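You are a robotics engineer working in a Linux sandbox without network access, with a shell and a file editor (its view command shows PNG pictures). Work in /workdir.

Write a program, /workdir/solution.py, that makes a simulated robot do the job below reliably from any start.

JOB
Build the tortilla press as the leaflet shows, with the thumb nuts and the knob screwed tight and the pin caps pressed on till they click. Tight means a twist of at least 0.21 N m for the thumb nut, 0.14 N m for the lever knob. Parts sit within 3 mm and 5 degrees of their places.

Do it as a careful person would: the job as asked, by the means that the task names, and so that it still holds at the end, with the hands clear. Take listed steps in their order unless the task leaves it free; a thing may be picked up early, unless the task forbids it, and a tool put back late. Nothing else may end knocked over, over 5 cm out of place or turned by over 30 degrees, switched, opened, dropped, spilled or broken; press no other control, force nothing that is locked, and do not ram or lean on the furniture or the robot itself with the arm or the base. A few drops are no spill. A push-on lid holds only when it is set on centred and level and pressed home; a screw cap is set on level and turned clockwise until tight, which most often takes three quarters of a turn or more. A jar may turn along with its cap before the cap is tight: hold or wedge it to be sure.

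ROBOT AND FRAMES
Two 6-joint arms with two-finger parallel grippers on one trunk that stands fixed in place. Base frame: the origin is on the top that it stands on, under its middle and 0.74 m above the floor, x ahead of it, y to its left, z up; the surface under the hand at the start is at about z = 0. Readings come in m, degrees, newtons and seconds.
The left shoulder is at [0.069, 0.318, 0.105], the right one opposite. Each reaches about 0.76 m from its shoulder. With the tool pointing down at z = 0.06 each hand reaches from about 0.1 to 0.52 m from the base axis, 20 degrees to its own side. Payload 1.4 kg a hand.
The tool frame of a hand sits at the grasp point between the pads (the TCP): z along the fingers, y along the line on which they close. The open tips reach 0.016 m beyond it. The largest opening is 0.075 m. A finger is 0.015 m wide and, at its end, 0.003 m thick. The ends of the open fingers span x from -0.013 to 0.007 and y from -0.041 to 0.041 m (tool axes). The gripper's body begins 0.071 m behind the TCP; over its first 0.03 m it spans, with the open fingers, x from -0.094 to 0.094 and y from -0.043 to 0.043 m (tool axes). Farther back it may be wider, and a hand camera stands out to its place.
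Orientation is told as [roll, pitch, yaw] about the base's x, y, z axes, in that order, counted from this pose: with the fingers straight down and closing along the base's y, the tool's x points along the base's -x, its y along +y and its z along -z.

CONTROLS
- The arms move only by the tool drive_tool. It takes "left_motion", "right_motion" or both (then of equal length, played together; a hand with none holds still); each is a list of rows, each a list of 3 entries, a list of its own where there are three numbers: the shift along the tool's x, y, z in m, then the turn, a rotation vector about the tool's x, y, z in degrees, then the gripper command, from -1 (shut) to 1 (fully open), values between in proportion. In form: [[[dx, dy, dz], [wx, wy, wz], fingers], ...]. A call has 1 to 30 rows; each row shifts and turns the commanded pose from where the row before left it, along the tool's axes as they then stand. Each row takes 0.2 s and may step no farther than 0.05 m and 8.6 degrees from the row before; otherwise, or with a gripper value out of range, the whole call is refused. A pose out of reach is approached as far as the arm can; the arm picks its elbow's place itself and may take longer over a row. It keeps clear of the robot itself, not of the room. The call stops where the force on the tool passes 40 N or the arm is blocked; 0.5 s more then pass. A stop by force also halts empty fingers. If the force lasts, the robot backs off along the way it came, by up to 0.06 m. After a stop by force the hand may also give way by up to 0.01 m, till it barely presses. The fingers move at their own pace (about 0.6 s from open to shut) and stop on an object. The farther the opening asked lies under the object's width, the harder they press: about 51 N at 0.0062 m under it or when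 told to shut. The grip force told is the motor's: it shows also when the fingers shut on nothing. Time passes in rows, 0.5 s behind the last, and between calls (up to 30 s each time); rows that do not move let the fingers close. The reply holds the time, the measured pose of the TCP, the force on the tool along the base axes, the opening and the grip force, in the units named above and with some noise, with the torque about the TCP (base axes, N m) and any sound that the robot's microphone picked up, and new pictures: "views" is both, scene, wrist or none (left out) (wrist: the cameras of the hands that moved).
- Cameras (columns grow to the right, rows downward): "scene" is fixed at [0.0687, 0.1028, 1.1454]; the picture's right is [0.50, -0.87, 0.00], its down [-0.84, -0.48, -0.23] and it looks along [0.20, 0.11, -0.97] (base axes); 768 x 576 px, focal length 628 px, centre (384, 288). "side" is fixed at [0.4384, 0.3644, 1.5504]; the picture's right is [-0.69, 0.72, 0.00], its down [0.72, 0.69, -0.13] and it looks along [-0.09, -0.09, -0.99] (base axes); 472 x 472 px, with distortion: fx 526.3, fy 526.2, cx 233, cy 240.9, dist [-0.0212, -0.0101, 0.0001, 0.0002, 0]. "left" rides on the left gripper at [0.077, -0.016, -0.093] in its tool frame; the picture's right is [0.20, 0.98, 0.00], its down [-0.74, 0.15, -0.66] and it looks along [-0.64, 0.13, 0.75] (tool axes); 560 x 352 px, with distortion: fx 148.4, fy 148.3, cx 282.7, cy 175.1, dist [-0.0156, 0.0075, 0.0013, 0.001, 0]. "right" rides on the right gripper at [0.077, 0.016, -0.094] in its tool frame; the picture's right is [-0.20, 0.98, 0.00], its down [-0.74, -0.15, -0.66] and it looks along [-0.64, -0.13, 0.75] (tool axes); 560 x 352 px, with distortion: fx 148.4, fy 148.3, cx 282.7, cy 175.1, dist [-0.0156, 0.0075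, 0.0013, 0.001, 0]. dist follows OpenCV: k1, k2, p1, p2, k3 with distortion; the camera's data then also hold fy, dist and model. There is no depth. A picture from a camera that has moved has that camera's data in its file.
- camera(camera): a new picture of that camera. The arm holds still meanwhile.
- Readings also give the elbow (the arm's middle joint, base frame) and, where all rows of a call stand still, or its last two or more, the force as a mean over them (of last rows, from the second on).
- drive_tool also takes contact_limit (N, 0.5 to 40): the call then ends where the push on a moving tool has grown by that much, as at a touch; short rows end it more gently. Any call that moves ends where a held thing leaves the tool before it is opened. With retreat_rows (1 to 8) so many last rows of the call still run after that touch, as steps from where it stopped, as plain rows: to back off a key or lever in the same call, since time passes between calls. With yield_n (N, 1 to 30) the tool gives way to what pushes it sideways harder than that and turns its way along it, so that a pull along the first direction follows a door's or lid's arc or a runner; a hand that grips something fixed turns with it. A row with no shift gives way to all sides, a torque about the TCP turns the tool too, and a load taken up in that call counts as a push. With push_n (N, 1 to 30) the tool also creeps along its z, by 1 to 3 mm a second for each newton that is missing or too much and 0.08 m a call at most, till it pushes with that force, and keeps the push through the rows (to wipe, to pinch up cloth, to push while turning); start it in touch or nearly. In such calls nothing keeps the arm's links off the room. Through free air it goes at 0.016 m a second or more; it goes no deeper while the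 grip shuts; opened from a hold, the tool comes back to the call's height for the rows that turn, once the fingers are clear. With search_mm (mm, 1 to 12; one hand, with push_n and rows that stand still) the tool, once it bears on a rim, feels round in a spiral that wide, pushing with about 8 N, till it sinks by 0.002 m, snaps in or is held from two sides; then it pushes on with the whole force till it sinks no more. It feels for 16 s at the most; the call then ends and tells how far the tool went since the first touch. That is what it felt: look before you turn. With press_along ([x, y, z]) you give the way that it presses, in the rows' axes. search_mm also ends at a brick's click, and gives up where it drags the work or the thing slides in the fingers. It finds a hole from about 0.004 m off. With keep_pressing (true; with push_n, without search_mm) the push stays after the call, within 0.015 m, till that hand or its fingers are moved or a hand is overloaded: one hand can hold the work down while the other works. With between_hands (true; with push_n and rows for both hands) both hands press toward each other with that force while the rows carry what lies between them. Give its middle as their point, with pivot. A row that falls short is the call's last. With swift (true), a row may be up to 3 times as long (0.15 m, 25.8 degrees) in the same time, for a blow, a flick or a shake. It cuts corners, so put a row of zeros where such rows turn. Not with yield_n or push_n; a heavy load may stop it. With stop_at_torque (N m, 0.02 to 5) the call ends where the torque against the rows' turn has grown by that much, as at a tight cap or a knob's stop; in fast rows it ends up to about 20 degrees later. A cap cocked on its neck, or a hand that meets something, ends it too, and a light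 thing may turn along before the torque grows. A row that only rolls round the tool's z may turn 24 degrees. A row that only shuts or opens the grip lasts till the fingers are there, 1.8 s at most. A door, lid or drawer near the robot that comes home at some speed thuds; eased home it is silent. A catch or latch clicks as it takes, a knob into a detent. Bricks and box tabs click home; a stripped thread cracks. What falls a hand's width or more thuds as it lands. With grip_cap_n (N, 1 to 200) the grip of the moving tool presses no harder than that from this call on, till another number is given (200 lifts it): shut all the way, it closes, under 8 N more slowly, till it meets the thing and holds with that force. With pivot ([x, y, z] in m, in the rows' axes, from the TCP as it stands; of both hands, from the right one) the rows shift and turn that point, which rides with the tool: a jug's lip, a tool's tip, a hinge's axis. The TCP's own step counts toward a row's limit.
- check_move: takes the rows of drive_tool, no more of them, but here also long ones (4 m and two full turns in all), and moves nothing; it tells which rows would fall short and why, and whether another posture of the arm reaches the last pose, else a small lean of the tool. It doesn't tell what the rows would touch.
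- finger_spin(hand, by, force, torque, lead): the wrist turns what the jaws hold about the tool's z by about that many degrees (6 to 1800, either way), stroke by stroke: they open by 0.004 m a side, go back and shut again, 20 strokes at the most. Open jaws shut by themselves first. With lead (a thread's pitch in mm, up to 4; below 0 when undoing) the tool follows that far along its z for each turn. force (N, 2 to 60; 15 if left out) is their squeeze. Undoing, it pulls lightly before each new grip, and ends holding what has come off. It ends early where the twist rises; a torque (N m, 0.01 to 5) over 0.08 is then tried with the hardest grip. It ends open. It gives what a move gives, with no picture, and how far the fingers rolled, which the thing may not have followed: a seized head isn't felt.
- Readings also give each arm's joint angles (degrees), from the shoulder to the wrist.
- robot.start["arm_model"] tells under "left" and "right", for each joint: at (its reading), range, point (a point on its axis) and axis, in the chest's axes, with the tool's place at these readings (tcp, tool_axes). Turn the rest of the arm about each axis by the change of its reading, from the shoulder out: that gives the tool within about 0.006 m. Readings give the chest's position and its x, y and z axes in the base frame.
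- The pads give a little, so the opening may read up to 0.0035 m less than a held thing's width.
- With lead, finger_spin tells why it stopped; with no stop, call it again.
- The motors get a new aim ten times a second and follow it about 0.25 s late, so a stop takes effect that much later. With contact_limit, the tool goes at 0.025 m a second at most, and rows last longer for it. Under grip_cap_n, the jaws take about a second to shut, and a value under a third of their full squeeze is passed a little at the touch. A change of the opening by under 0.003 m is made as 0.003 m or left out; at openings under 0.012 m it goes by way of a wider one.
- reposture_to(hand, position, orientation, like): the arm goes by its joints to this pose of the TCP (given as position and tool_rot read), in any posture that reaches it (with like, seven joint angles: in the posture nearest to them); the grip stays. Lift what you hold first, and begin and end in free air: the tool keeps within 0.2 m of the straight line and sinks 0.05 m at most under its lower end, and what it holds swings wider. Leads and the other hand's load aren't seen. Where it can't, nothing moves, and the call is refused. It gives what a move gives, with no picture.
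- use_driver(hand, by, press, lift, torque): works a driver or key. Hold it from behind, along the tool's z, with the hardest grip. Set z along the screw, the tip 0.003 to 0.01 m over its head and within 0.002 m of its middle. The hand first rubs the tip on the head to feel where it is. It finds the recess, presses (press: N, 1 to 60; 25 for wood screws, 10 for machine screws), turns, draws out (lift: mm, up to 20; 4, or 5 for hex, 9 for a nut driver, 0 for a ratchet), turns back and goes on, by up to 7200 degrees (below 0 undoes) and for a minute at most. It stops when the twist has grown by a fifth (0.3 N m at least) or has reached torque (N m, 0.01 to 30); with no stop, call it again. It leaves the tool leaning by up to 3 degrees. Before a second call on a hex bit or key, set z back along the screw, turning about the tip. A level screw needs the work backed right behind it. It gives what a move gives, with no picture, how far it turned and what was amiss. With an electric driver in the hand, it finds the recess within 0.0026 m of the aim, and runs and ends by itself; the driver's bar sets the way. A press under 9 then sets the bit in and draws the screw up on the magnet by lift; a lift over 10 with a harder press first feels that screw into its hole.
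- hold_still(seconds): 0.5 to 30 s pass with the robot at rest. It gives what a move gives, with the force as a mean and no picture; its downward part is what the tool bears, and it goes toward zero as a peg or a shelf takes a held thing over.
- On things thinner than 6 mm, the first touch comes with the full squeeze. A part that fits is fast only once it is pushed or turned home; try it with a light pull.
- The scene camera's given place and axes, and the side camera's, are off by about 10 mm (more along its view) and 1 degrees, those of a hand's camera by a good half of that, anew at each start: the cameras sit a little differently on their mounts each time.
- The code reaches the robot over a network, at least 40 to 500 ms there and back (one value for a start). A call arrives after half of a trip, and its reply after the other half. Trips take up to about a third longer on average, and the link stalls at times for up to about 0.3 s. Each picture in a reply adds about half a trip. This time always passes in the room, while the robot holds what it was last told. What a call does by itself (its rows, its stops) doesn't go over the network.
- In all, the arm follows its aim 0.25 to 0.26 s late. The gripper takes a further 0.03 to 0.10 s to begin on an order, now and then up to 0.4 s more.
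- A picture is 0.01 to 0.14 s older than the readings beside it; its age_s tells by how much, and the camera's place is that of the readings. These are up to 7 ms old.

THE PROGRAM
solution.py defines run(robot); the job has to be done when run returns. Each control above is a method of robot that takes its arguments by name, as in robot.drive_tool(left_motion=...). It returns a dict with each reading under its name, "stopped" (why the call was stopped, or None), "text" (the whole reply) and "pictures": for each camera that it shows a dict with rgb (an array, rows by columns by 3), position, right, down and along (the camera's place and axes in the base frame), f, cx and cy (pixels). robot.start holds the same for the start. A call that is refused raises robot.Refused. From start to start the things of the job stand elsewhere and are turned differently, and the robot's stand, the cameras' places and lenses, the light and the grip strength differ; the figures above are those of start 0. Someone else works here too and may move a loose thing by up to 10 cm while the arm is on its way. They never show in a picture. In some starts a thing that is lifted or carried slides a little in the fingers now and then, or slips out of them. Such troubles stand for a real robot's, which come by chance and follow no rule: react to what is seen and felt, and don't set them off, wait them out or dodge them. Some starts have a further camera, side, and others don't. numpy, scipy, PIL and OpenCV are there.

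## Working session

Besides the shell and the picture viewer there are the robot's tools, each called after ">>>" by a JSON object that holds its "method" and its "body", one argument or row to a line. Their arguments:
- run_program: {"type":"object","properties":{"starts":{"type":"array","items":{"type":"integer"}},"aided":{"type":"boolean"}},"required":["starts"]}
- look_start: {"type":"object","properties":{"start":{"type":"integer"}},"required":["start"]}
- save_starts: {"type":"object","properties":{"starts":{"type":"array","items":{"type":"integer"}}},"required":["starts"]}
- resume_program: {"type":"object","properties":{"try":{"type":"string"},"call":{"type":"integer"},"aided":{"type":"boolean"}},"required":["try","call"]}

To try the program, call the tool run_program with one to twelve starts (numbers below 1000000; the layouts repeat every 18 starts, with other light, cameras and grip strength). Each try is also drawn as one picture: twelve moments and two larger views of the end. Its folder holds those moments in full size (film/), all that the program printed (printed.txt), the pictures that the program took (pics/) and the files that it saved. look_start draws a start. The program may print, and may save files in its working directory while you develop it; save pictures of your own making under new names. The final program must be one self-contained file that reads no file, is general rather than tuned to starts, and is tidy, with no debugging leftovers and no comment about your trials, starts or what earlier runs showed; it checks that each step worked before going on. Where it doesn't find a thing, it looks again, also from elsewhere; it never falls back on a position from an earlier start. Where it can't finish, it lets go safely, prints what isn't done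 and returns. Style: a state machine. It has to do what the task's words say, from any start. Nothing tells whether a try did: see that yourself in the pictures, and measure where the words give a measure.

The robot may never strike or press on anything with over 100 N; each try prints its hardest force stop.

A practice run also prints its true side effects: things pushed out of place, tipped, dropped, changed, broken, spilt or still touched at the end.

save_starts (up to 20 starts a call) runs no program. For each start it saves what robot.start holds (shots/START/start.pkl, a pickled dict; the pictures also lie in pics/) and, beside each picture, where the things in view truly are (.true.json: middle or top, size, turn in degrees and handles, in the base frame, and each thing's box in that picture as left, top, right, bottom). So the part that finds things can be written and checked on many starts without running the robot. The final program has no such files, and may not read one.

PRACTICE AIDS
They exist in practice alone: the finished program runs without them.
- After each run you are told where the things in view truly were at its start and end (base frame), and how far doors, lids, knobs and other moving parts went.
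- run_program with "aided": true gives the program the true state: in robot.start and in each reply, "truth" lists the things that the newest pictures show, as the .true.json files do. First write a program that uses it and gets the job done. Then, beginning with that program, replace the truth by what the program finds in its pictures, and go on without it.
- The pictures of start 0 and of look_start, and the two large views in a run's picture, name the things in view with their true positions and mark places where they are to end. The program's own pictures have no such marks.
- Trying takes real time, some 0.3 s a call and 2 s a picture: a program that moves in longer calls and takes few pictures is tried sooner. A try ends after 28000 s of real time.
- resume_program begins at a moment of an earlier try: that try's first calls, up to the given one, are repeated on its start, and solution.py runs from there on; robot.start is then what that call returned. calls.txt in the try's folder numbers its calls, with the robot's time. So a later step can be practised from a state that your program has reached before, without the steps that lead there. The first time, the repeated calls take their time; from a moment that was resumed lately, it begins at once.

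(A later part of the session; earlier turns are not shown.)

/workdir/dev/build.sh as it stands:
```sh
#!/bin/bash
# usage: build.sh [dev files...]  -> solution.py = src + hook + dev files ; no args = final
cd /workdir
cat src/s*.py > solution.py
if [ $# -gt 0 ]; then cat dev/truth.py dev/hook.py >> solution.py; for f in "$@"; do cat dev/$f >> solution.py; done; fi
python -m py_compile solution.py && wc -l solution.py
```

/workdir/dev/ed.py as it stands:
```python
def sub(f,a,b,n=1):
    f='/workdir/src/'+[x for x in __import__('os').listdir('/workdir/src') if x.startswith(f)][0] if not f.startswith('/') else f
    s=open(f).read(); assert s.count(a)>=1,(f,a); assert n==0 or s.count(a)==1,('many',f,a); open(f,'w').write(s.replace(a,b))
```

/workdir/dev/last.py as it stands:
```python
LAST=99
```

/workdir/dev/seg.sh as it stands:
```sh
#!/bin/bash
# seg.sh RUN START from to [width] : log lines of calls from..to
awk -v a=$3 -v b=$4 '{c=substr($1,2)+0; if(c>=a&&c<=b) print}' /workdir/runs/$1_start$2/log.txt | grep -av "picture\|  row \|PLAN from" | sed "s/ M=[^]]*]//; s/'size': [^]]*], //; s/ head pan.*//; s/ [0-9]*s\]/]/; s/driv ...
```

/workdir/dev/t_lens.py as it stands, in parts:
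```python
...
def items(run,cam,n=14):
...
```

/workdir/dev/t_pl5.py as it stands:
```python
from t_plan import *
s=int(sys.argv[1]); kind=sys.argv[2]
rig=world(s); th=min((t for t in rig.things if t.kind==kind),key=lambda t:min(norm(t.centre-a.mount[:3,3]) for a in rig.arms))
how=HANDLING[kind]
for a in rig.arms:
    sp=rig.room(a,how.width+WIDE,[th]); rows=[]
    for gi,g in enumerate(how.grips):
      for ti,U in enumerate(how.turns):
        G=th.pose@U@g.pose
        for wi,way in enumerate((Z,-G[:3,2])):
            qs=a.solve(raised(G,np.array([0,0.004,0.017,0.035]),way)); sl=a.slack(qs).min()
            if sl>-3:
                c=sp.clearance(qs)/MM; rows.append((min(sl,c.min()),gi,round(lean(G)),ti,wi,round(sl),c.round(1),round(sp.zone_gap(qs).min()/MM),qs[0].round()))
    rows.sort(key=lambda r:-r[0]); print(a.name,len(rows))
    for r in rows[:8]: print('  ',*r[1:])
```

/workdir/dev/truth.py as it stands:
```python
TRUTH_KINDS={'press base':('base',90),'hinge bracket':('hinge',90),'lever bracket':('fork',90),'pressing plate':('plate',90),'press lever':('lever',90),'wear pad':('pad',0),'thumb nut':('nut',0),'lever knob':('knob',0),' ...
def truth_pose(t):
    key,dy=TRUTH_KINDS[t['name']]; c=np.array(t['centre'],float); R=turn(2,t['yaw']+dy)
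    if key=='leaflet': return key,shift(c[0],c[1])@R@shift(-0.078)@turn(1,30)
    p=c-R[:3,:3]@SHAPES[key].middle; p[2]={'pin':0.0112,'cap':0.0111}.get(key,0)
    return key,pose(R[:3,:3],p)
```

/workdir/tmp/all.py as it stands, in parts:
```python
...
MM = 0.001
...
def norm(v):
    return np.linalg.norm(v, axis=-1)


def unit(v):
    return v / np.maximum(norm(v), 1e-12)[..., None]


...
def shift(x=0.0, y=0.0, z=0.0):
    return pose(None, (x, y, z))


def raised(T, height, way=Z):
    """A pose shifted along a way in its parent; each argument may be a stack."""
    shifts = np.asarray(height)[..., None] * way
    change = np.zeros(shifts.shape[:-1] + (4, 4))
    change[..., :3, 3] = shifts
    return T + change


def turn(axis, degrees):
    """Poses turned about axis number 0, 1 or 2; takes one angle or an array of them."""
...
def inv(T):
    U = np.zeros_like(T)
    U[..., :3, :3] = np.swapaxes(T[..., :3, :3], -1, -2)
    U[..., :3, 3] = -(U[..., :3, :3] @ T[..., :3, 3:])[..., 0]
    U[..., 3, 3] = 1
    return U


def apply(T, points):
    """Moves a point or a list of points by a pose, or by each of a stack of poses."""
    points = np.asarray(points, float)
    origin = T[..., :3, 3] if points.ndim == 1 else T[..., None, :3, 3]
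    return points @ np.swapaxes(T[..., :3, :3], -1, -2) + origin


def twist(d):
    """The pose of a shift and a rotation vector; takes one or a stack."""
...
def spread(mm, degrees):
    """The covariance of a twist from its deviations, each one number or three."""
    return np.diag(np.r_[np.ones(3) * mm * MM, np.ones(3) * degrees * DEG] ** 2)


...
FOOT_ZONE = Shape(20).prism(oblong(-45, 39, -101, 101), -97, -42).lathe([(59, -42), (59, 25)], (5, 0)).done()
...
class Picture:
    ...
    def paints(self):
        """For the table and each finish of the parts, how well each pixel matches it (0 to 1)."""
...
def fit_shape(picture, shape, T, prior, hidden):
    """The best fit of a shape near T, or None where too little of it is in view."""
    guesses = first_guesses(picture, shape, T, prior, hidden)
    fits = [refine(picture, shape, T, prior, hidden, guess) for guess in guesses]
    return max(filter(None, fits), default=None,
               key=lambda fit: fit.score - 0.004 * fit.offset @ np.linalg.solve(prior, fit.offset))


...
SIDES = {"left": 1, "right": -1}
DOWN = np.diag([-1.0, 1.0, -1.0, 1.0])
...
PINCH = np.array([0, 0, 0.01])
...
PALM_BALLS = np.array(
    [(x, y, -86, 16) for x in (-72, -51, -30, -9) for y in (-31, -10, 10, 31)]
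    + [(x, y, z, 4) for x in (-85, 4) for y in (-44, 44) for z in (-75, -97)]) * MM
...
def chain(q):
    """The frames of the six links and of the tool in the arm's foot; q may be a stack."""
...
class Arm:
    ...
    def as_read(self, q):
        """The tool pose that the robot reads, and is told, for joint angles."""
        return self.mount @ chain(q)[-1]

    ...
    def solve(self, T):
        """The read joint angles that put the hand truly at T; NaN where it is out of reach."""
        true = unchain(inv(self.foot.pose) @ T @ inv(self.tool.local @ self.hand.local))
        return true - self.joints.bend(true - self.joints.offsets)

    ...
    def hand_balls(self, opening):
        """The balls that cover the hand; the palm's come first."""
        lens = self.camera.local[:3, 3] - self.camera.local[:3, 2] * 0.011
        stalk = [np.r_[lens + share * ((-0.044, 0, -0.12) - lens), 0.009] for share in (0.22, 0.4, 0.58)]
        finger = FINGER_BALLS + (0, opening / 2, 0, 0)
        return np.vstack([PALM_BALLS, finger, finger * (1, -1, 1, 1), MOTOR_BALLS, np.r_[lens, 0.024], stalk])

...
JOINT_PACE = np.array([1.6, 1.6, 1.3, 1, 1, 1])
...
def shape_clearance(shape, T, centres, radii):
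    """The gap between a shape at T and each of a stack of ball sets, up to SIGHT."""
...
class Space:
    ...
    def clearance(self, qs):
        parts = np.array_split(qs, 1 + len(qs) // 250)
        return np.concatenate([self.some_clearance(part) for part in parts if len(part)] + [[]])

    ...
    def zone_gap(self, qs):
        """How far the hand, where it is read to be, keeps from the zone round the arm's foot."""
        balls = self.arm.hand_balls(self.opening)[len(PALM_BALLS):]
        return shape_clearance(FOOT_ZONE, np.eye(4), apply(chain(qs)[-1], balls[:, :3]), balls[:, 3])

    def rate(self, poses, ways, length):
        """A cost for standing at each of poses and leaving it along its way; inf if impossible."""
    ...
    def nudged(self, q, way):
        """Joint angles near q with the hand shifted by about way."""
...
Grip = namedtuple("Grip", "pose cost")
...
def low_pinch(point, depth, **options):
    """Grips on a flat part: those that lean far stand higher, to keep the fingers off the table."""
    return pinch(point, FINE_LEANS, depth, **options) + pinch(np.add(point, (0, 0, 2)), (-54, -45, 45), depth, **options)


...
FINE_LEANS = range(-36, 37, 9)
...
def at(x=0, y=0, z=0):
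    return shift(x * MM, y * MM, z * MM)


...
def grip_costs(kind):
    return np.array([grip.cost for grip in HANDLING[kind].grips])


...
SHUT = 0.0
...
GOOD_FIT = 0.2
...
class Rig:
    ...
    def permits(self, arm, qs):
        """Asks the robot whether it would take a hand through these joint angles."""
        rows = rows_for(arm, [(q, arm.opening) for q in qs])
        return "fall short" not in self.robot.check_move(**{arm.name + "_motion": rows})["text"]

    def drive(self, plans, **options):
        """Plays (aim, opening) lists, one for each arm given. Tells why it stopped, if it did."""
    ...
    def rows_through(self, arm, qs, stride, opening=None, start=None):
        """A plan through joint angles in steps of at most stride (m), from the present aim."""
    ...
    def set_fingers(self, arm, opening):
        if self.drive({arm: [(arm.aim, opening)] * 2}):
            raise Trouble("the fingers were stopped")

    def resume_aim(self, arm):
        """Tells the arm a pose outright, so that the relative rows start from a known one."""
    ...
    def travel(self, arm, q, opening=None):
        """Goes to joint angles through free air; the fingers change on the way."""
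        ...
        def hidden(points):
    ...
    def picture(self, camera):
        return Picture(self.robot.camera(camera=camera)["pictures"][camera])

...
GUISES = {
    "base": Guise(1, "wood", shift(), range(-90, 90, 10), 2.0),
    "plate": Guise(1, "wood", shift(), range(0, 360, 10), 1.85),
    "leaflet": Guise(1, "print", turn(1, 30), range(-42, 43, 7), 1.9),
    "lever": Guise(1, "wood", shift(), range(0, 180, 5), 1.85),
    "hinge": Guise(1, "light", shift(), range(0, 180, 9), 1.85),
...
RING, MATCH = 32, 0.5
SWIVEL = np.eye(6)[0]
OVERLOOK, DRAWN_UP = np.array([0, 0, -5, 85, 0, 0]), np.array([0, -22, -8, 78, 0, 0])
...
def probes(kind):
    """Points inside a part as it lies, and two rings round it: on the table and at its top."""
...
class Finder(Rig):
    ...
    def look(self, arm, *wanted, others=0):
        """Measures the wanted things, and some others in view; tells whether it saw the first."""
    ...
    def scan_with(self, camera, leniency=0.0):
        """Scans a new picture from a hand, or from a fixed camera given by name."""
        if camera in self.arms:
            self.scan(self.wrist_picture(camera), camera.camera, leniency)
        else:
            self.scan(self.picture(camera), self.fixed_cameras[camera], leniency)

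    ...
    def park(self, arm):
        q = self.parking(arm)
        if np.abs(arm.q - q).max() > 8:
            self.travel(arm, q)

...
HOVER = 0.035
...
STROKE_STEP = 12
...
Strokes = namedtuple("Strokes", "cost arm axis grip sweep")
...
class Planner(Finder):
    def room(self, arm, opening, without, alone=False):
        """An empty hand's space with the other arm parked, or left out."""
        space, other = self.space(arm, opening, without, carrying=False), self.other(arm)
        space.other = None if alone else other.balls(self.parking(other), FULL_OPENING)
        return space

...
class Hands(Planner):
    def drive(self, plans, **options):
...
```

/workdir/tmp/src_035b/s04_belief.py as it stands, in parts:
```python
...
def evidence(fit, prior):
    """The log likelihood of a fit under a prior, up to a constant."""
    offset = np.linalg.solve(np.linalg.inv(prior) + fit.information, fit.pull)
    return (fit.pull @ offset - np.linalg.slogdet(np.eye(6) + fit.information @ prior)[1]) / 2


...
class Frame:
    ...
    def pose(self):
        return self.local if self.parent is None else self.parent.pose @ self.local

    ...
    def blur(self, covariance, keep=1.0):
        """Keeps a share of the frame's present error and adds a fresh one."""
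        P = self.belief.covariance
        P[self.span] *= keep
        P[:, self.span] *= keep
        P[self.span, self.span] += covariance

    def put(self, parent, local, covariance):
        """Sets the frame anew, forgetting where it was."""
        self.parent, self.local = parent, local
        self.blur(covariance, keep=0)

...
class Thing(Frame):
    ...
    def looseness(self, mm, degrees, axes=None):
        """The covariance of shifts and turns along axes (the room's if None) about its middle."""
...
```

```bash
cd /workdir/dev; cat ../src/s03_vision.py | sed -n 1,110p; cat ../src/s01_math.py | grep -A1 "^def " | grep -v "^--" | cut -c1-130
```

```text
# ---------------------------------------------------------------------------------------------
# Pictures, and fitting a shape's edges to one
# ---------------------------------------------------------------------------------------------

PIXEL_CENTRE = np.array([-0.35, -0.31])
OPPONENT_COLOURS = np.array([[0.33, 0.34, 0.33], [0.7, 0, -0.7], [-0.4, 0.8, -0.4]], np.float32)
FIT_ROUNDS = ((6, (3, 2)), (4, (1.5, 1, 1)), (2.5, (0.8, 0.7)))
Fit = namedtuple("Fit", "offset information pull score size")


def ramp(values, low, high):
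    return np.clip((values - low) / (high - low), 0, 1)


class Picture:
    def __init__(self, data):
        self.rgb = data["rgb"]
        self.size = np.array(self.rgb.shape[1::-1])
        self.focal = np.array([data["f"], data.get("fy", data["f"])])
        self.centre = np.array([data["cx"], data["cy"]]) + PIXEL_CENTRE
        self.distortion = np.array(data.get("dist", np.zeros(5)), float)
        axes = np.array([data["right"], data["down"], data["along"]]).T
        self.stated_pose = pose(Rotation.from_matrix(axes).as_matrix(), data["position"])
        self.colours = cv2.GaussianBlur(self.rgb.astype(np.float32) @ OPPONENT_COLOURS.T, (0, 0), 0.6)
        self.maps = {}

    def project(self, points):
        """The pixels of points given in the camera's frame."""
        depth = np.maximum(points[..., 2], 1e-3)
        x, y = (np.clip(points[..., i] / depth, -2.6, 2.6) for i in (0, 1))
        k1, k2, p1, p2, k3 = self.distortion.tolist()
        r2 = x * x + y * y
        scale = 1 + r2 * (k1 + r2 * (k2 + r2 * k3)) + 2 * p1 * y + 2 * p2 * x
        return np.stack([x * scale + p2 * r2, y * scale + p1 * r2], -1) * self.focal + self.centre

    def rays(self, pixels):
        ideal = (np.asarray(pixels, float) - self.centre) / self.focal
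        rays = np.c_[ideal, np.ones(len(ideal))]
        for _ in range(5):
            rays[:, :2] += (pixels - self.project(rays)) / self.focal * 0.8
        return rays

    def shows(self, points, pixels, border=3):
        inside = (pixels > border) & (pixels < self.size - 1 - border)
        return inside[..., 0] & inside[..., 1] & (points[..., 2] > 0.02)

    def cells(self, points):
        """The rows and columns in which points of the camera's frame show; zero if they don't."""
        pixels = self.project(points)
        cells = np.rint(pixels).astype(int) * self.shows(points, pixels, 1)[..., None]
        return cells[..., 1], cells[..., 0]

    @cached_property
    def paints(self):
        """For the table and each finish of the parts, how well each pixel matches it (0 to 1)."""
        r, g, b = np.moveaxis(cv2.GaussianBlur(self.rgb.astype(np.float32), (0, 0), 0.8), 2, 0)
        light = r + g + b + 30
        blue, red = (b - r) / light, (r - g) / light
        bluish = (blue > 0.1) & (light > 200)
        if bluish.mean() > 0.03:
            blue -= np.clip(np.median(blue[bluish]) - 0.165, -0.04, 0.05)
        weights = ramp(blue, 0.05, 0.08) * ramp(light, 150, 220)
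        table_blue, table_light = ((cv2.blur(value * weights, (61, 61)) + 0.02 * usual)
                                   / (cv2.blur(weights, (61, 61)) + 0.02)
                                   for value, usual in ((blue, 0.165), (light, 350)))
        shade = light / table_light
        table = ramp(blue / table_blue, 0.4, 0.7) * ramp(shade, 0.3, 0.45) * ramp(shade, 1.6, 1.35)
        warm = ramp(blue, -0.04, -0.1)
        grey = (1 - table) * (1 - warm)
        detail = cv2.blur(np.abs(light - cv2.blur(light, (7, 7))), (15, 15)) / cv2.blur(light, (15, 15))
        return {"table": table, "red": ramp(red, 0.12, 0.2), "wood": warm * ramp(red, 0.28, 0.2),
                "dark": np.maximum(grey * ramp(shade, 1.1, 0.85), (1 - warm) * ramp(shade, 0.6, 0.45)),
                "light": grey * ramp(shade, 0.7, 1),
                "print": cv2.erode(ramp(detail, 0.006, 0.014), np.ones((9, 9))) * (1 - table),
                "brass": np.maximum(warm * ramp(red, 0.22, 0.13), ramp(shade, 1.3, 1.6))}

    def across(self, points, tangents):
        """Unit normals, in the picture, of edges through points."""
        along = unit(self.project(points + tangents * 1e-4) - self.project(points))
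        return np.stack([-along[..., 1], along[..., 0]], -1)

    def motion(self, points, normals):
        """How far each edge point moves along its normal for a twist in the camera's frame."""
        pixels = self.project(points)
        pull = np.stack([((self.project(points + axis * 1e-5) - pixels) * normals).sum(1) / 1e-5
                         for axis in (X, Y, Z)], 1)
        return np.c_[pull, np.cross(points, pull)]

    def sensitivity(self, shape, T, chosen):
        """How far some samples of a shape at T move across their edges for a twist of the shape."""
        points = apply(T, shape.points[chosen])
        return self.motion(points, self.across(points, shape.tangents[chosen] @ T[:3, :3].T)) @ adjoint(T)

    def outline(self, shape, T, hidden, gap=1.5):
        """The samples of a shape at T that can be seen, about gap pixels apart, with weights."""
        eye = inv(T)[:3, 3]
        chosen = shape.facing(eye)
        points = apply(T, shape.points[chosen])
        pixels = self.project(points)
        ahead = self.project(points + shape.tangents[chosen] @ T[:3, :3].T * 1e-4)
        spans = norm(ahead - pixels) * shape.lengths[chosen] / 1e-4 * self.shows(points, pixels)
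        keep = np.diff(np.floor(np.r_[0, np.cumsum(spans)] / gap)) > 0
        keep[keep] = ~shape.hides(eye, shape.points[chosen[keep]])
        keep[keep] = ~hidden(points[keep])
        return chosen[keep], np.clip(spans[keep] / gap, 1, 2)

    def edge_peaks(self, pixels, normals, is_line, reach):
        """Offsets and strengths of the four clearest edges on each normal."""
        steps = np.arange(-reach - 1.5, reach + 1.51, 0.5)
        middle = pixels[:, None] + normals[:, None] * steps[:, None]
def norm(v):
    return np.linalg.norm(v, axis=-1)
def unit(v):
    return v / np.maximum(norm(v), 1e-12)[..., None]
def grid(*axes):
    return np.stack(np.meshgrid(*axes, indexing="ij"), -1).reshape(-1, len(axes))
def pose(R=None, p=(0, 0, 0)):
    T = np.eye(4)
def shift(x=0.0, y=0.0, z=0.0):
    return pose(None, (x, y, z))
def raised(T, height, way=Z):
    """A pose shifted along a way in its parent; each argument may be a stack."""
def turn(axis, degrees):
    """Poses turned about axis number 0, 1 or 2; takes one angle or an array of them."""
def inv(T):
    U = np.zeros_like(T)
def apply(T, points):
    """Moves a point or a list of points by a pose, or by each of a stack of poses."""
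def twist(d):
    """The pose of a shift and a rotation vector; takes one or a stack."""
def untwist(T):
    return np.r_[T[:3, 3], Rotation.from_matrix(T[:3, :3]).as_rotvec()]
def adjoint(T):
    R, (x, y, z) = T[:3, :3], T[:3, 3]
def between(A, B, shares):
    """Poses on the straight way from A to B."""
def apart(A, B):
    """The distance and the angle between two poses."""
def heading(T):
    return np.degrees(np.arctan2(T[1, 0], T[0, 0]))
def spread(mm, degrees):
    """The covariance of a twist from its deviations, each one number or three."""
```

```bash
cd /workdir/dev; python3 - <<'E'
from ed import sub
# colour check on moved fits
sub('s08','''        fit, looser = fit_shape(picture, shape, T, prior, hidden), np.zeros((6, 6))
        for freedom, margin in () if leeway is None else ((leeway, 0.01), (12 * leeway, 0.05)):
            moved = fit_shape(picture, shape, T, prior + freedom, hidden)
            if moved and moved.score > GOOD_FIT and moved.size > 25 and plausible(T @ twist(moved.offset)):
                gain = (moved.score - (fit.score if fit else 0) - margin) * moved.size
                if gain > 3 and evidence(moved, prior + freedom) > evidence(moved, prior) + 2:
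                    fit, looser = moved, freedom
''','''        fit, looser = fit_shape(picture, shape, T, prior, hidden), np.zeros((6, 6))
        for freedom, margin in () if leeway is None else ((leeway, 0.01), (12 * leeway, 0.05)):
            moved = fit_shape(picture, shape, T, prior + freedom, hidden)
            if moved and moved.score > GOOD_FIT and moved.size > 25 and plausible(T @ twist(moved.offset)):
                gain = (moved.score - (fit.score if fit else 0) - margin) * moved.size
                before, after = (painted_share(picture, thing.kind, U, hidden) for U in (T, T @ twist(moved.offset)))
                if gain > 3 and after > before - 0.2 and evidence(moved, prior + freedom) > evidence(moved, prior) + 2:
                    fit, looser = moved, freedom
''')
sub('s09','''def largest_first(thing):''','''def painted_share(picture, kind, T, hidden):
    """How much of what can be seen of a part at T has the part's colour."""
    points = apply(T @ inv(GUISES[kind].lying), probes(kind)[2 * RING:])
    cells = picture.cells(points)
    shown = (cells[0] > 0) & ~hidden(points)
    return picture.paints[GUISES[kind].paint][cells][shown].sum() / (shown.sum() + 1)


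def largest_first(thing):''')
# travel: fingers
sub('s08','''        """Goes to joint angles through free air; the fingers change on the way."""
        if not arm.aim_known or np.abs(arm.bias).max() > 1:
            self.resume_aim(arm)
        space = self.space(arm, None if opening is None else max(opening, arm.width))
''','''        """Goes to joint angles through free air; the fingers close at once, or open once there is room."""
        if not arm.aim_known or np.abs(arm.bias).max() > 1:
            self.resume_aim(arm)
        space = self.space(arm, None if opening is None else min(opening, arm.width))
''')
sub('s08','''        plan, last = [], arm.aim
        for a, b in zip(path, path[1:]):
            pieces = np.linspace(a, b, 2 + int(norm((b - a) * JOINT_PACE) / 22))
            gaps = space.clearance(np.linspace(a, b, 3 * len(pieces) - 2))
            for i, piece in enumerate(pieces[1:]):
                stride = np.clip(0.012 + gaps[3 * i:3 * i + 4].min(), 0.015, 0.035 if arm.held else 0.048)
                plan += self.rows_through(arm, [piece], stride, opening, last)
                last = plan[-1][0]
        stopped = self.drive({arm: plan})
''','''        plan = [(arm.aim, arm.opening)]
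        for a, b in zip(path, path[1:]):
            pieces = np.linspace(a, b, 2 + int(norm((b - a) * JOINT_PACE) / 22))
            gaps = space.clearance(np.linspace(a, b, 3 * len(pieces) - 2))
            for i, piece in enumerate(pieces[1:]):
                stride = np.clip(0.012 + gaps[3 * i:3 * i + 4].min(), 0.015, 0.035 if arm.held else 0.048)
                plan += self.rows_through(arm, [piece], stride, plan[-1][0])
        if opening is not None:
            aims = np.array([aim for aim, _ in plan])
            cramped = np.flatnonzero((opening > arm.width) & (self.space(arm, opening).clearance(aims) < 0.006))
            plan[cramped.max(initial=-1) + 1:] = [(aim, opening) for aim in aims[cramped.max(initial=0):]]
        stopped = self.drive({arm: plan})
''')
sub('s08','''    def rows_through(self, arm, qs, stride, opening=None, start=None):''','''    def rows_through(self, arm, qs, stride, start=None):''')
sub('s08','''            plan += [(aim, arm.opening if opening is None else opening)
                     for aim in np.linspace(last, fine[-1], count + 1)[1:]]''','''            plan += [(aim, arm.opening) for aim in np.linspace(last, fine[-1], count + 1)[1:]]''')
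# zone of both feet
sub('s06','''        """How far the hand, where it is read to be, keeps from the zone round the arm's foot."""
        balls = self.arm.hand_balls(self.opening)[len(PALM_BALLS):]
        return shape_clearance(FOOT_ZONE, np.eye(4), apply(chain(qs)[-1], balls[:, :3]), balls[:, 3])''',
'''        """How far the hand, where it is read to be, keeps from the zones round the arms' feet."""
        balls = self.arm.hand_balls(self.opening)[len(PALM_BALLS):]
        centres = apply(self.arm.as_read(qs), balls[:, :3])
        return np.min([shape_clearance(FOOT_ZONE, mount, centres, balls[:, 3]) for mount in MOUNTS.values()], 0)''')
sub('s05','''SIDES = {"left": 1, "right": -1}
''','''SIDES = {"left": 1, "right": -1}
MOUNTS = {name: shift(0.06, 0.3 * side, 0.105) for name, side in SIDES.items()}
''')
sub('s05','''        self.name, self.side = name, SIDES[name]
        self.mount = shift(0.06, 0.3 * self.side, 0.105)
''','''        self.name, self.side, self.mount = name, SIDES[name], MOUNTS[name]
''')
sub('s10','''        """Which picks to drop: those near the arm's foot, but for a few that the robot says it allows."""''','''        """Which picks to drop: those near an arm's foot, but for a few that the robot says it allows."""''')
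sub('s10','''            self.park(arm)
            if abs(arm.opening - space.opening) > 1 * MM:
                self.set_fingers(arm, space.opening)
            outward = unit((poses[i][:3, 3] - arm.mount[:3, 3]) * (1, 1, 0))
            hover, grip = arm.solve(raised(raised(poses[i], (HOVER, 0), ways[i]), -0.003, outward))
            if self.permits(arm, [OVERLOOK + SWIVEL * hover[0], space.nudged(hover, outward * 0.08), hover, grip]):
''','''            for each in self.arms:
                self.park(each)
            if abs(arm.opening - space.opening) > 1 * MM:
                self.set_fingers(arm, space.opening)
            outward = unit(min(((poses[i] - mount)[:3, 3] * (1, 1, 0) for mount in MOUNTS.values()), key=norm))
            hover, grip = arm.solve(raised(raised(poses[i], (HOVER, 0), ways[i]), -0.003, outward))
            outside = space.nudged(hover, outward * 0.08)
            stations = [arm.q, OVERLOOK + SWIVEL * outside[0] / 2, outside]
            if self.permits(arm, [*np.linspace(*stations[:2], 8)[1:], *np.linspace(*stations[1:], 8)[1:], hover, grip]):
''')
# strokes
sub('s10','''            free = space.rate(axes @ grips[:, None], Z, 0.02) < 2.6
            runs = np.stack([np.roll(free, -k, 1) for k in range(len(axes))], -1).cumprod(-1).sum(-1)
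            for grip, run, cost in zip(grips, runs, grip_costs(thing.kind)):
                sweep = min(run.max() - 1, 15) * STROKE_STEP
                if sweep > 0:
                    start = (run.argmax() + (run.max() - 1 - sweep // STROKE_STEP) // 2) % len(axes)
                    plans.append(Strokes(200 / sweep + cost, arm, axes[start], grip, sweep))
''','''            poses = axes @ grips[:, None]
            costs = space.rate(poses, Z, 0.02)
            costs[np.isfinite(costs)] += 3 * (space.zone_gap(arm.solve(poses[np.isfinite(costs)])) < 0.02)
            for limit, extra in ((2.6, 0), (6, 10)):
                runs = np.stack([np.roll(costs < limit, -k, 1) for k in range(len(axes))], -1).cumprod(-1).sum(-1)
                for grip, run, cost in zip(grips, runs, grip_costs(thing.kind)):
                    sweep = min(run.max() - 1, 15) * STROKE_STEP
                    if sweep > 0:
                        start = (run.argmax() + (run.max() - 1 - sweep // STROKE_STEP) // 2) % len(axes)
                        plans.append(Strokes(200 / sweep + cost + extra, arm, axes[start], grip, sweep))
''')
# parking
sub('s09','''        qs = DRAWN_UP + np.outer((80, 60, 40, 20, 10, 0, -15), SWIVEL) * arm.side
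''','''        qs = np.vstack([LEANING_OUT, *[DRAWN_UP] * 7]) + np.outer((80, 80, 60, 40, 20, 10, 0, -15), SWIVEL) * arm.side
''')
sub('s09','''OVERLOOK, DRAWN_UP = np.array([0, 0, -5, 85, 0, 0]), np.array([0, -22, -8, 78, 0, 0])
''','''OVERLOOK, DRAWN_UP, LEANING_OUT = np.array([(0, 0, -5, 85, 0, 0), (0, -22, -8, 78, 0, 0), (0, 10, -20, 80, 0, 0)])
''')
# tilted grips
sub('s07','''def pinch(point, leans, depth, yaw=0, cost=0.0, best_lean=0):
    """Grips that close along y turned by yaw, with point (mm) that far beyond the TCP."""
    return [Grip(shift(*np.array(point) * MM) @ turn(2, yaw) @ turn(1, lean) @ DOWN @ shift(z=-depth * MM),
                 cost + ((lean - best_lean) / 45) ** 2) for lean in leans]
''','''def pinch(point, leans, depth, yaw=0, tilt=0, cost=0.0):
    """Grips that close along y turned by yaw and tilt, with point (mm) that far beyond the TCP."""
    return [Grip(at(*point) @ turn(2, yaw) @ turn(0, tilt) @ turn(1, lean) @ DOWN @ at(z=-depth), cost + (lean / 45) ** 2)
            for lean in leans]


def squared(grip):
    """A slightly tilted grip as it is once the fingers have turned the part flat against them."""
    closing, point = grip[:3, 1], apply(grip, PINCH)
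    R = Rotation.from_rotvec(np.cross(closing, unit(closing * (1, 1, 0))) * (abs(closing[2]) < 0.5)).as_matrix()
    return pose(R, point - R @ point) @ grip
''')
sub('s07','''def at(x=0, y=0, z=0):
    return shift(x * MM, y * MM, z * MM)


''','')
sub('s07','''def pinch(point''','''def at(x=0, y=0, z=0):
    return shift(x * MM, y * MM, z * MM)


def pinch(point''')
sub('s07','''for grip in low_pinch((x, 0, 11), 10, cost=abs(x) / 20)],''','''for grip in low_pinch((x, 0, 11), 10, cost=abs(x) / 20)]
                    + [grip for x in (0, -26, 26) for tilt in (-14, 14)
                       for grip in pinch((x, 0, 14), FINE_LEANS, 10, tilt=tilt, cost=5 + abs(x) / 20)],''')
sub('s11','''thing.put(arm.hand, twist(slip) @ inv(grip), spread(0.01, 0.01))''','''thing.put(arm.hand, twist(slip) @ inv(squared(grip)), spread(0.01, 0.01))''')
sub('s12','''                self.set_fingers(arm, SHUT)
                self.scan_with("scene")
''','''                self.set_fingers(arm, SHUT)
                self.look(arm, arm.held)
                self.scan_with("scene")
''')
sub('s11','''        way = -(thing.pose @ grip)[:3, 2]
        self.travel(''','''        way = -(thing.pose @ grip)[:3, 2]
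        thing.blur(thing.looseness((0.3, 3, 0.3), (0.5, 5, 0.5)))
        self.travel(''')
E
grep -n "best_lean\|rows_through" ../src/*.py; cat ../src/s04_belief.py | sed -n 60,129p; export OMP_NUM_THREADS=1; python3 t_pl5.py 1 pad
```

```text
../src/s08_rig.py:79:    def rows_through(self, arm, qs, stride, start=None):
../src/s08_rig.py:103:        return self.drive({arm: self.rows_through(arm, self.line(arm, T), stride)}, **options)
../src/s08_rig.py:135:                plan += self.rows_through(arm, [piece], stride, plan[-1][0])
../src/s08_rig.py:160:            plan = self.rows_through(arm, self.line(arm, T), 0.01)[:-1]
../src/s11_skills.py:71:        plan = self.rows_through(arm, [arm.q], 0.01)
        return np.eye(6)

    def jacobian(self):
        if self.parent is None:
            J = np.zeros((6, len(self.belief.covariance)))
        else:
            J = adjoint(inv(self.local)) @ self.parent.jacobian()
        J[:, self.span] += self.own_jacobian()
        return J

    def correct(self, error):
        self.local = self.local @ twist(error)

    def blur(self, covariance, keep=1.0):
        """Keeps a share of the frame's present error and adds a fresh one."""
        P = self.belief.covariance
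        P[self.span] *= keep
        P[:, self.span] *= keep
        P[self.span, self.span] += covariance

    def put(self, parent, local, covariance):
        """Sets the frame anew, forgetting where it was."""
        self.parent, self.local = parent, local
        self.blur(covariance, keep=0)

    def rebase(self, T):
        """Takes another frame, which stands at T in this one, for its own."""
        A, P = adjoint(inv(T)), self.belief.covariance
        self.local = self.local @ T
        P[self.span] = A @ P[self.span]
        P[:, self.span] = P[:, self.span] @ A.T

    def hand_to(self, parent):
        """Changes the parent and keeps the pose."""
        J, T = self.jacobian(), self.pose
        self.parent, self.local = parent, T if parent is None else inv(parent.pose) @ T
        if parent is not None:
            J -= adjoint(inv(self.local)) @ parent.jacobian()
        P = self.belief.covariance
        P[self.span] = J @ P
        P[:, self.span] = P @ J.T


class Thing(Frame):
    """proof counts the marks seen that tell its one end from the other."""

    def __init__(self, belief, kind):
        super().__init__(belief, None, shift(), spread(0.01, 0.01))
        self.kind, self.proof, self.seen_close = kind, 0.0, False
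        if kind == "leaflet":
            self.roughness = spread(4, 1)

    @property
    def shape(self):
        return SHAPES[self.kind]

    @property
    def centre(self):
        return apply(self.pose, self.shape.middle)

    def looseness(self, mm, degrees, axes=None):
        """The covariance of shifts and turns along axes (the room's if None) about its middle."""
        axes = pose(None, self.centre) if axes is None else axes
        A = adjoint(inv(self.pose) @ axes)
        covariance = A @ spread(mm, degrees) @ A.T
        if self.kind in ("nut", "knob"):
            covariance[5] = covariance[:, 5] = 0
        return covariance


left 44
   24 36 0 1 34 [2.5 2.6 2.8 3.8] -16 [-81.  52. -34.  34.   1.  -2.]
   56 23 0 1 8 [ 1.6  5.3 17.3 25. ] 4 [-77.  63. -58.  66. -14.  -2.]
   37 30 0 0 15 [ 1.2  5.2 18.2 23.8] 3 [-77.  56. -43.  49. -14.  -4.]
   37 30 0 1 25 [ 1.2  4.6 15.9 28. ] 4 [-77.  56. -43.  49. -14.  -4.]
   55 30 0 0 34 [ 1.2  5.2 16.2 18.8] 8 [-77.  47. -27.  42. -14.  -4.]
   55 30 0 1 41 [ 1.2  4.6 15.9 23. ] 8 [-77.  47. -27.  42. -14.  -4.]
   72 38 0 0 28 [ 0.9  4.9 17.9 20.6] 1 [-77.  52. -33.  33. -13.  -7.]
   72 38 0 1 35 [ 0.9  4.  14.2 28.4] 1 [-77.  52. -33.  33. -13.  -7.]
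right 283
   30 18 0 0 15 [3.8 6.6 6.6 8.8] -9 [-36. -20.  61.  62.  12.  42.]
   30 18 0 1 16 [ 3.8  7.2  9.3 13.9] -9 [-36. -20.  61.  62.  12.  42.]
   31 27 0 0 15 [ 3.3  7.3 12.4 12.4] -6 [-42.  -9.  59.  62.  16.  34.]
   31 27 0 1 16 [ 3.3  6.9 16.6 21.6] -5 [-42.  -9.  59.  62.  16.  34.]
   32 36 0 0 14 [ 3.   7.  16.2 16.2] -2 [-46.   2.  56.  63.  19.  28.]
   32 36 0 1 16 [ 3.   6.2 15.  12.3] 1 [-46.   2.  56.  63.  19.  28.]
   8 36 0 0 15 [3.  5.2 5.2 5.2] -13 [-40.  -3.  61.  62.  22.  33.]
   8 36 0 1 17 [ 3.   5.8  8.5 13.3] -12 [-40.  -3.  61.  62.  22.  33.]
```

```bash
cd /workdir/dev; python3 - <<'E'
from ed import sub
sub('s08','''            cramped = np.flatnonzero((opening > arm.width) & (self.space(arm, opening).clearance(aims) < 0.006))
            plan[cramped.max(initial=-1) + 1:] = [(aim, opening) for aim in aims[cramped.max(initial=0):]]
''','''            cramped = (opening > arm.width + 1 * MM) & (self.space(arm, opening).clearance(aims) < 0.006)
            first = np.flatnonzero(cramped).max(initial=-3) + 3
            plan[first:] = [(aim, opening) for aim in aims[min(first, len(aims) - 1):]]
''')
sub('s11','''thing.blur(thing.looseness((0.3, 3, 0.3), (0.5, 5, 0.5)))''','''thing.blur(spread((0.3, 3, 0.3), (0.5, 5, 0.5)))''')
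E
echo "LAST=10" > last.py; cd /workdir; dev/build.sh last.py x16.py
```

```text
2929 solution.py
```

>>> {"method": "resume_program", "body": {
  "try": "035_start37",
  "call": 705,
  "aided": true
}}

```text
start 37: the program ran to its end; ended at 1845 s after 95 calls; force stops 0; side effects: none; picture: runs/037_start37/film.png
truly, at the start (base frame, m): press base middle [0.366, -0.252, 0.021], turned -81.0 degrees; hinge bracket middle [0.184, -0.089, 0.025], turned 177.0 degrees; lever bracket middle [0.128, -0.477, 0.046], turned 133.0 degrees; pressing plate middle [0.47, 0.142, 0.031], turned -73.0 degrees; pivot pin middle [0.321, -0.054, 0.011], turned 45.0 degrees; wear pad middle [0.147, -0.26, 0.009], turned -79.0 degrees; press lever middle [0.519, -0.637, 0.017], turned 15.0 degrees; pivot pin middle [0.38, -0.042, 0.011], turned 45.0 degrees; thumb nut middle [0.469, -0.031, 0.008], turned 79.0 degrees; thumb nut middle [0.192, 0.006, 0.008], turned -84.0 degrees; thumb nut middle [0.425, -0.512, 0.008], turned 156.0 degrees; thumb nut middle [0.161, -0.379, 0.008], turned -85.0 degrees; pin cap middle [0.257, -0.4, 0.011], turned -3.0 degrees; pin cap middle [0.473, -0.414, 0.011], turned -25.0 degrees; lever knob middle [0.237, -0.461, 0.017], turned 1.0 degrees; pin rest middle [0.352, -0.059, 0.007], turned -79.0 degrees
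truly, at the end (base frame, m): press base middle [0.365, -0.252, 0.021], turned -81.0 degrees; hinge bracket middle [0.482, -0.232, 0.05], turned 99.0 degrees; lever bracket middle [0.248, -0.27, 0.072], turned -81.0 degrees; pressing plate middle [0.386, -0.247, 0.057], turned -81.0 degrees; pivot pin middle [0.481, -0.229, 0.061], turned 8.0 degrees; wear pad middle [0.356, -0.252, 0.085], turned -171.0 degrees; press lever middle [0.519, -0.637, 0.017], turned 15.0 degrees; pivot pin middle [0.38, -0.042, 0.011], turned 43.0 degrees; thumb nut middle [0.471, -0.166, 0.037], turned 52.0 degrees; thumb nut middle [0.24, -0.214, 0.037], turned -124.0 degrees; thumb nut middle [0.258, -0.327, 0.037], turned 112.0 degrees; thumb nut middle [0.493, -0.3, 0.037], turned -115.0 degrees; pin cap middle [0.257, -0.4, 0.011], turned -3.0 degrees; pin cap middle [0.486, -0.26, 0.061], turned 6.0 degrees; lever knob middle [0.237, -0.461, 0.017], turned 1.0 degrees; pin rest middle [0.353, -0.059, 0.007], turned -79.0 degrees
wear pad: done
```

```bash
cd /workdir; dev/sum.sh 037; dev/seg.sh 037 37 705 800 150 | grep -av "see " | awk '/ASK/{n++; if($0~/in reach/||n%8==0)print; next}{print}' | head -80; cat dev/score.py
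```

```text
== 037_start37 [800 1845s]
 752:L9.5~ 776:R0.0 s0.1/0.5 L0.6 [wear pad]
[705] restored /workdir/runs/035_start37/cp0705_1709.20.pkl
[705] STATE choose wear pad
[706] SCAN found [] missing [] 1.1s
[707] l n=19 p=[287.06 340.35 311.96] lag=[1.54 -0.78 0.68] dq=[-0.42 0.15 -0.1 -0.25 -0.02 0.22] F=[0.4, 1.9, -1.5] w=28.8/0.1 
[708] r n=16 p=[123.44 -633.14 220.24] lag=[0.89 -1.78 -1.66] dq=[-0.08 0.52 0.04 -0.25 0.34 -0.04] F=[-1.3, 3.2, -4.3] w=30.5/0.0 
[709] l n=2 p=[286.26 341.34 310.99] lag=[0.84 -0.28 -0.32] dq=[-0.45 -0.02 0.22 -0.3 0.34 -0.17] F=[0.9, 0.8, 1.2] w=41.9/0.1 
[715] ASK left [-77. 55. -41. 46. -16. -5.] every row is in reach
[717] ASK left [-77. 44. -18. 25. -15. -7.] every row is in reach
[719] ASK left [-77. 55. -41. 46. -16. -5.] every row is in reach
[721] ASK left [-77. 47. -26. 39. -16. -5.] every row is in reach
[722] r n=2 p=[123.09 -633.09 220.93] lag=[1.39 -1.58 -0.96] dq=[0.06 0.46 -0.04 -0.21 0.19 0.09] F=[0.6, -1.2, 1.7] w=42.6/0.1 
[726] ASK right [-2. -42. 65. 68. -1. 78.] right hand would fall short: row 15, 16 (row 15: the arm would meet the robots body; short by 0.029 m and 2
[734] ASK right [-42. -10. 59. 63. 14. 35.] right hand would fall short: row 15, 16 (row 15: the arm would meet the robots body; short by 0.011 m and 
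[742] ASK right [17. -43. 64. 68. 17. -82.] right hand would fall short: row 15, 16 (row 15: the arm would meet the robots body; short by 0.029 m and 
[750] ASK right [-28. -31. 63. 64. 5. 52.] right hand would fall short: row 15, 16 (row 15: the arm would meet the robots body; short by 0.025 m and 2
[752] MOVE left 9.54 relay [149.92 -259.27 9. ] way [0. 0. 1.] grip [5. -2. 23. -162. -5. 39.] 4.4s
[752] STATE fetch wear pad
[753] l n=26 p=[153.47 -252.63 60.67] lag=[1.37 1.61 2.85] dq=[0.11 -0.68 0.7 -0.12 -0.11 0.06] F=[4.2, -9.2, 1.7] w=41.9/0.1 
[755] l n=14 p=[151.58 -254.55 50.68] lag=[0.51 -0.12 -0.3 ] dq=[-0.04 0.51 -0.92 0.64 -0.05 0.07] F=[-0.1, 2.6, 0.1] w=41.9/0.0 
[757] l n=4 p=[150.73 -251.37 21.75] lag=[-0.57 0.94 -4.6 ] dq=[-0.07 0.91 -0.8 0.68 -0.11 0.16] F=[1.5, -3.5, 1.3] w=41.9/0.0 
[758] l n=14 p=[151.46 -252.92 23.7 ] lag=[-0.24 -0.74 0.93] dq=[-0.14 0.02 -0.11 -0.17 0.17 -0.06] F=[3.2, -10.0, 2.4] w=41.9/0.1 
[759] l n=14 p=[151.18 -251.9 21.87] lag=[0.76 0.46 -0.97] dq=[0.02 0.07 0.05 -0.24 -0.06 -0.05] F=[0.2, -7.2, 1.1] w=41.9/0.0 
[760] l n=14 p=[151.39 -251.4 23.16] lag=[0.36 0.86 0.23] dq=[0.06 0.25 -0.48 0.42 -0.13 0.14] F=[-1.2, 2.1, 0.0] w=41.9/0.1 
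[761] l n=2 p=[151.42 -251.6 23.68] lag=[0.07 -0.03 0.55] dq=[0.06 0.32 -0.72 0.6 -0.13 0.14] F=[-0.2, 0.9, 0.8] w=28.1/51.8 {grip_cap_n: 200} 
[762] l n=6 p=[151.12 -251.96 61.65] lag=[-0.14 -0.29 2.85] dq=[0.01 -0.46 0.77 -0.33 0.08 0.12] F=[-0.9, 3.3, -1.8] w=28.1/51.5 
[763] STATE set_down wear pad
[764] l n=11 p=[148. -133.07 42.16] lag=[-1.79 1.12 -2.31] dq=[-0.24 0.35 0.12 0.18 0.32 -0.22] F=[-3.2, 6.4, -1.9] w=28.1/51.9 
[766] l n=14 p=[149.6 -133.51 36.97] lag=[-0.83 0.73 0.78] dq=[-0.11 -0.02 0.07 0.19 0.23 -0.22] F=[-1.0, 1.8, -0.9] w=28.1/51.9 
[767] l n=10 p=[150.28 -135.39 27.89] lag=[-0.57 -1.25 5.76] dq=[-0.27 -0.37 -0.66 0.9 0.42 -0.19] F=[1.8, -5.2, 2.2] w=28.1/51.2 
[767] WORK 3.7 [-0.85 -0.89 3.69 -0.43 -0.03 -0.06]
[768] l n=4 p=[150.34 -135.75 27.47] lag=[0.6 -0.2 -0.5] dq=[0.03 -0.02 -0.02 -0.03 -0. -0.18] F=[0.4, -0.1, -0.3] w=36.1/0.1 
[769] l n=6 p=[151.06 -135.61 57.15] lag=[0.7 0.07 -5.37] dq=[-0.02 0.58 0.03 -0.1 0.16 -0.12] F=[2.0, -2.5, -0.3] w=36.1/0.1 
[771] hold_still {seconds: 0.5} 
[771] CHECKPOINT set_down done=9
[771] STATE choose wear pad
[772] SCAN found [] missing [] 0.8s
[773] l n=25 p=[286.28 340.83 311.58] lag=[0.54 -0.78 0.48] dq=[-0.14 -0.32 0.16 -0.26 -0.24 0.31] F=[0.6, -1.3, 1.7] w=36.1/0.0 
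[774] l n=2 p=[285.77 341.22 311.22] lag=[0.14 -0.98 0.08] dq=[-0.29 -0.26 0.12 -0.08 0.03 -0.09] F=[-0.3, 0.2, -0.1] w=42.1/0.0 
[775] ASK left [-82. 42. -22. 62. -10. 56.] every row is in reach
[776] ASK left [-82. 42. -22. 62. -10. 56.] every row is in reach
[776] MOVE right 0.01 [145.27 -139. 8.9 ] way [0. 0. 1.] grip [0. 0. 21. 0. 180. 0.] 1.4s
[776] STATE fetch wear pad
[777] r n=25 p=[145.88 -138.6 56.91] lag=[0.31 0.6 0.84] dq=[-0.16 0.13 -0.16 0.15 0.17 -0.08] F=[3.1, 2.3, 2.1] w=42.6/0.0 
[779] r n=14 p=[145.68 -137.86 48.51] lag=[0.11 0.98 -0.6 ] dq=[0.03 0.34 0. -0.16 0.02 0.18] F=[-0.2, 0.5, -0.6] w=42.6/0.1 
[781] r n=4 p=[146.22 -137.64 26.88] lag=[0.56 1.24 2.72] dq=[0.03 -0.11 -0.37 0.24 0.06 0.15] F=[0.2, 0.3, 0.5] w=42.6/0.1 
[782] r n=14 p=[146.05 -138.28 20.71] lag=[0.64 0.56 -0.41] dq=[-0.08 0.36 0.03 -0.37 0.06 0.05] F=[0.7, -0.1, -0.5] w=42.6/0.0 
[783] r n=2 p=[146.16 -138.37 20.71] lag=[0.23 0.01 -0.08] dq=[-0.08 0.36 0.03 -0.37 0.06 -0.15] F=[-1.3, -0.9, 0.4] w=27.0/52.3 {grip_cap_n: 200} 
[784] r n=6 p=[145.83 -138.44 54.56] lag=[-0.29 -0.17 -1.2 ] dq=[0.03 0.63 0.21 -0.55 -0.02 0.05] F=[0.9, 0.0, -2.6] w=27.0/51.8 
[785] STATE fit wear pad
[786] r n=14 p=[355.57 -249.61 115.4 ] lag=[-3.04 0.2 0.43] dq=[0.12 -0.22 0.82 -0.49 -0.02 0.08] F=[2.8, 1.7, 0.0] w=27.0/52.1 
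[788] r n=14 p=[358.63 -249.59 116.08] lag=[-1.29 0.21 1.24] dq=[0.1 0.03 0.3 -0.35 -0.08 0.06] F=[0.8, -0.6, 1.0] w=27.0/52.1 
[789] r n=14 p=[360.05 -248.6 115.18] lag=[0.1 1.22 0.34] dq=[0.16 0.15 0.13 -0.3 0.11 0.29] F=[-0.4, -0.7, -0.7] w=27.0/52.5 
[790] r n=14 p=[359.29 -250.38 114.25] lag=[-0.71 -0.59 -0.56] dq=[0.11 0.22 0.23 -0.2 0.06 -0.06] F=[-0.2, 0.1, -1.0] w=27.0/52.0 
[792] r n=14 p=[359.82 -250.16 115.02] lag=[-0.06 -0.16 0.17] dq=[0.1 -0.02 0.42 -0.42 0.04 0.03] F=[0.3, 1.3, -1.1] w=27.0/52.1 
[793] WORK 18.3 [-0.06 -0.6 18.24 -0.02 -0.16 -0.16]
[794] r n=10 p=[359.78 -250.01 103.82] lag=[-0.13 0.07 0.72] dq=[0.05 0.11 0.13 -0.09 0.14 0.13] F=[-0.1, -0.1, 0.7] w=27.0/52.0 
[794] WORK 7.0 [-0.21 -0.17 6.99 0.09 0.13 -0.22]
[795] r n=10 p=[359.69 -250.18 96.88] lag=[-0.27 0.15 2.07] dq=[0.12 0.14 -0.21 0.31 0.04 0.16] F=[-3.9, -0.7, -0.9] w=27.0/51.8 
[795] WORK 0.1 [-0.36 -0.36 0.05 -0.01 0.23 -0.23]
[795] SHORT 0.1
[796] SITS insert True 0.5 [-0.13 0.35 0.23 -0.01 0.11 -0.13]
[797] r n=4 p=[359.88 -249.23 97.24] lag=[0.3 -0.2 0.1] dq=[0. -0.09 0.33 -0.35 0.14 0.02] F=[-0.6, -1.5, -0.4] w=35.0/0.2 
[798] r n=6 p=[360.42 -249.13 131.35] lag=[0.62 0.34 -0.71] dq=[0.14 0.08 0.3 -0.41 0.04 0.06] F=[1.2, 0.1, -0.4] w=35.0/0.1 
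[799] SITS check_seat True 0.6 [-0.11 0.28 0.5 -0.11 -0.05 -0.17]
[799] STATE tick_off wear pad
[800] hold_still {seconds: 0.5} 
[800] CHECKPOINT tick_off done=10
import pickle,glob,sys,numpy as np,re
IDEAL={'hinge bracket':[(118,0)],'lever bracket':[(-118,0)],'pressing plate':[(21,0)],'wear pad':[(-10,0)],'press lever':[(-8,0)],'lever knob':[(98.5,0)],'pivot pin':[(118,.7),(-118,.7)],'pin cap':[(118,-27.7),(-118,-27.7)]}
def rel(truth):
    d={}
    for t in truth: d.setdefault(t['name'],[]).append(t)
    if not all(k in d for k in('press base','hinge bracket','lever bracket')): return None
    b=np.array(d['press base'][0]['centre'][:2]); ax=np.subtract(d['hinge bracket'][0]['centre'],d['lever bracket'][0]['centre'])[:2]; ax/=np.linalg.norm(ax); R=np.array([ax,[-ax[1],ax[0]]]); o=[]
    for k,P in IDEAL.items():
        for t in d.get(k,[]):
            e=min(((R@(t['centre'][:2]-b))*1000-p for p in P),key=np.linalg.norm)
            if np.linalg.norm(e)<15: o.append(f"{k.split()[-1] if 'bracket' not in k else k[:5]}{e[0]:+.0f}{e[1]:+.0f}")
    return ' '.join(o)
if __name__=='__main__':
  for run in sys.argv[1:]:
    for d in sorted(glob.glob(f'/workdir/runs/{run}*')):
        log=open(d+'/log.txt',errors='ignore').read(); vs=sorted(glob.glob(d+'/view*.pkl')); print(d)
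        for c,n in re.findall(r'\[(\d+) \d+s\] STATE tick_off (plate|hinge cap|wear pad|lever cap|knob)',log):
            f=[v for v in vs if int(v[-8:-4])<=int(c)][-1]; print('  ',n,rel(pickle.load(open(f,'rb'))['truth'] or []))
```

```bash
cd /workdir; echo "LAST=99" > dev/last.py; dev/build.sh last.py x16.py; df -h /workdir | tail -1
```

```text
2929 solution.py
/dev/vda        252G  5.0G   77G   7% /
```

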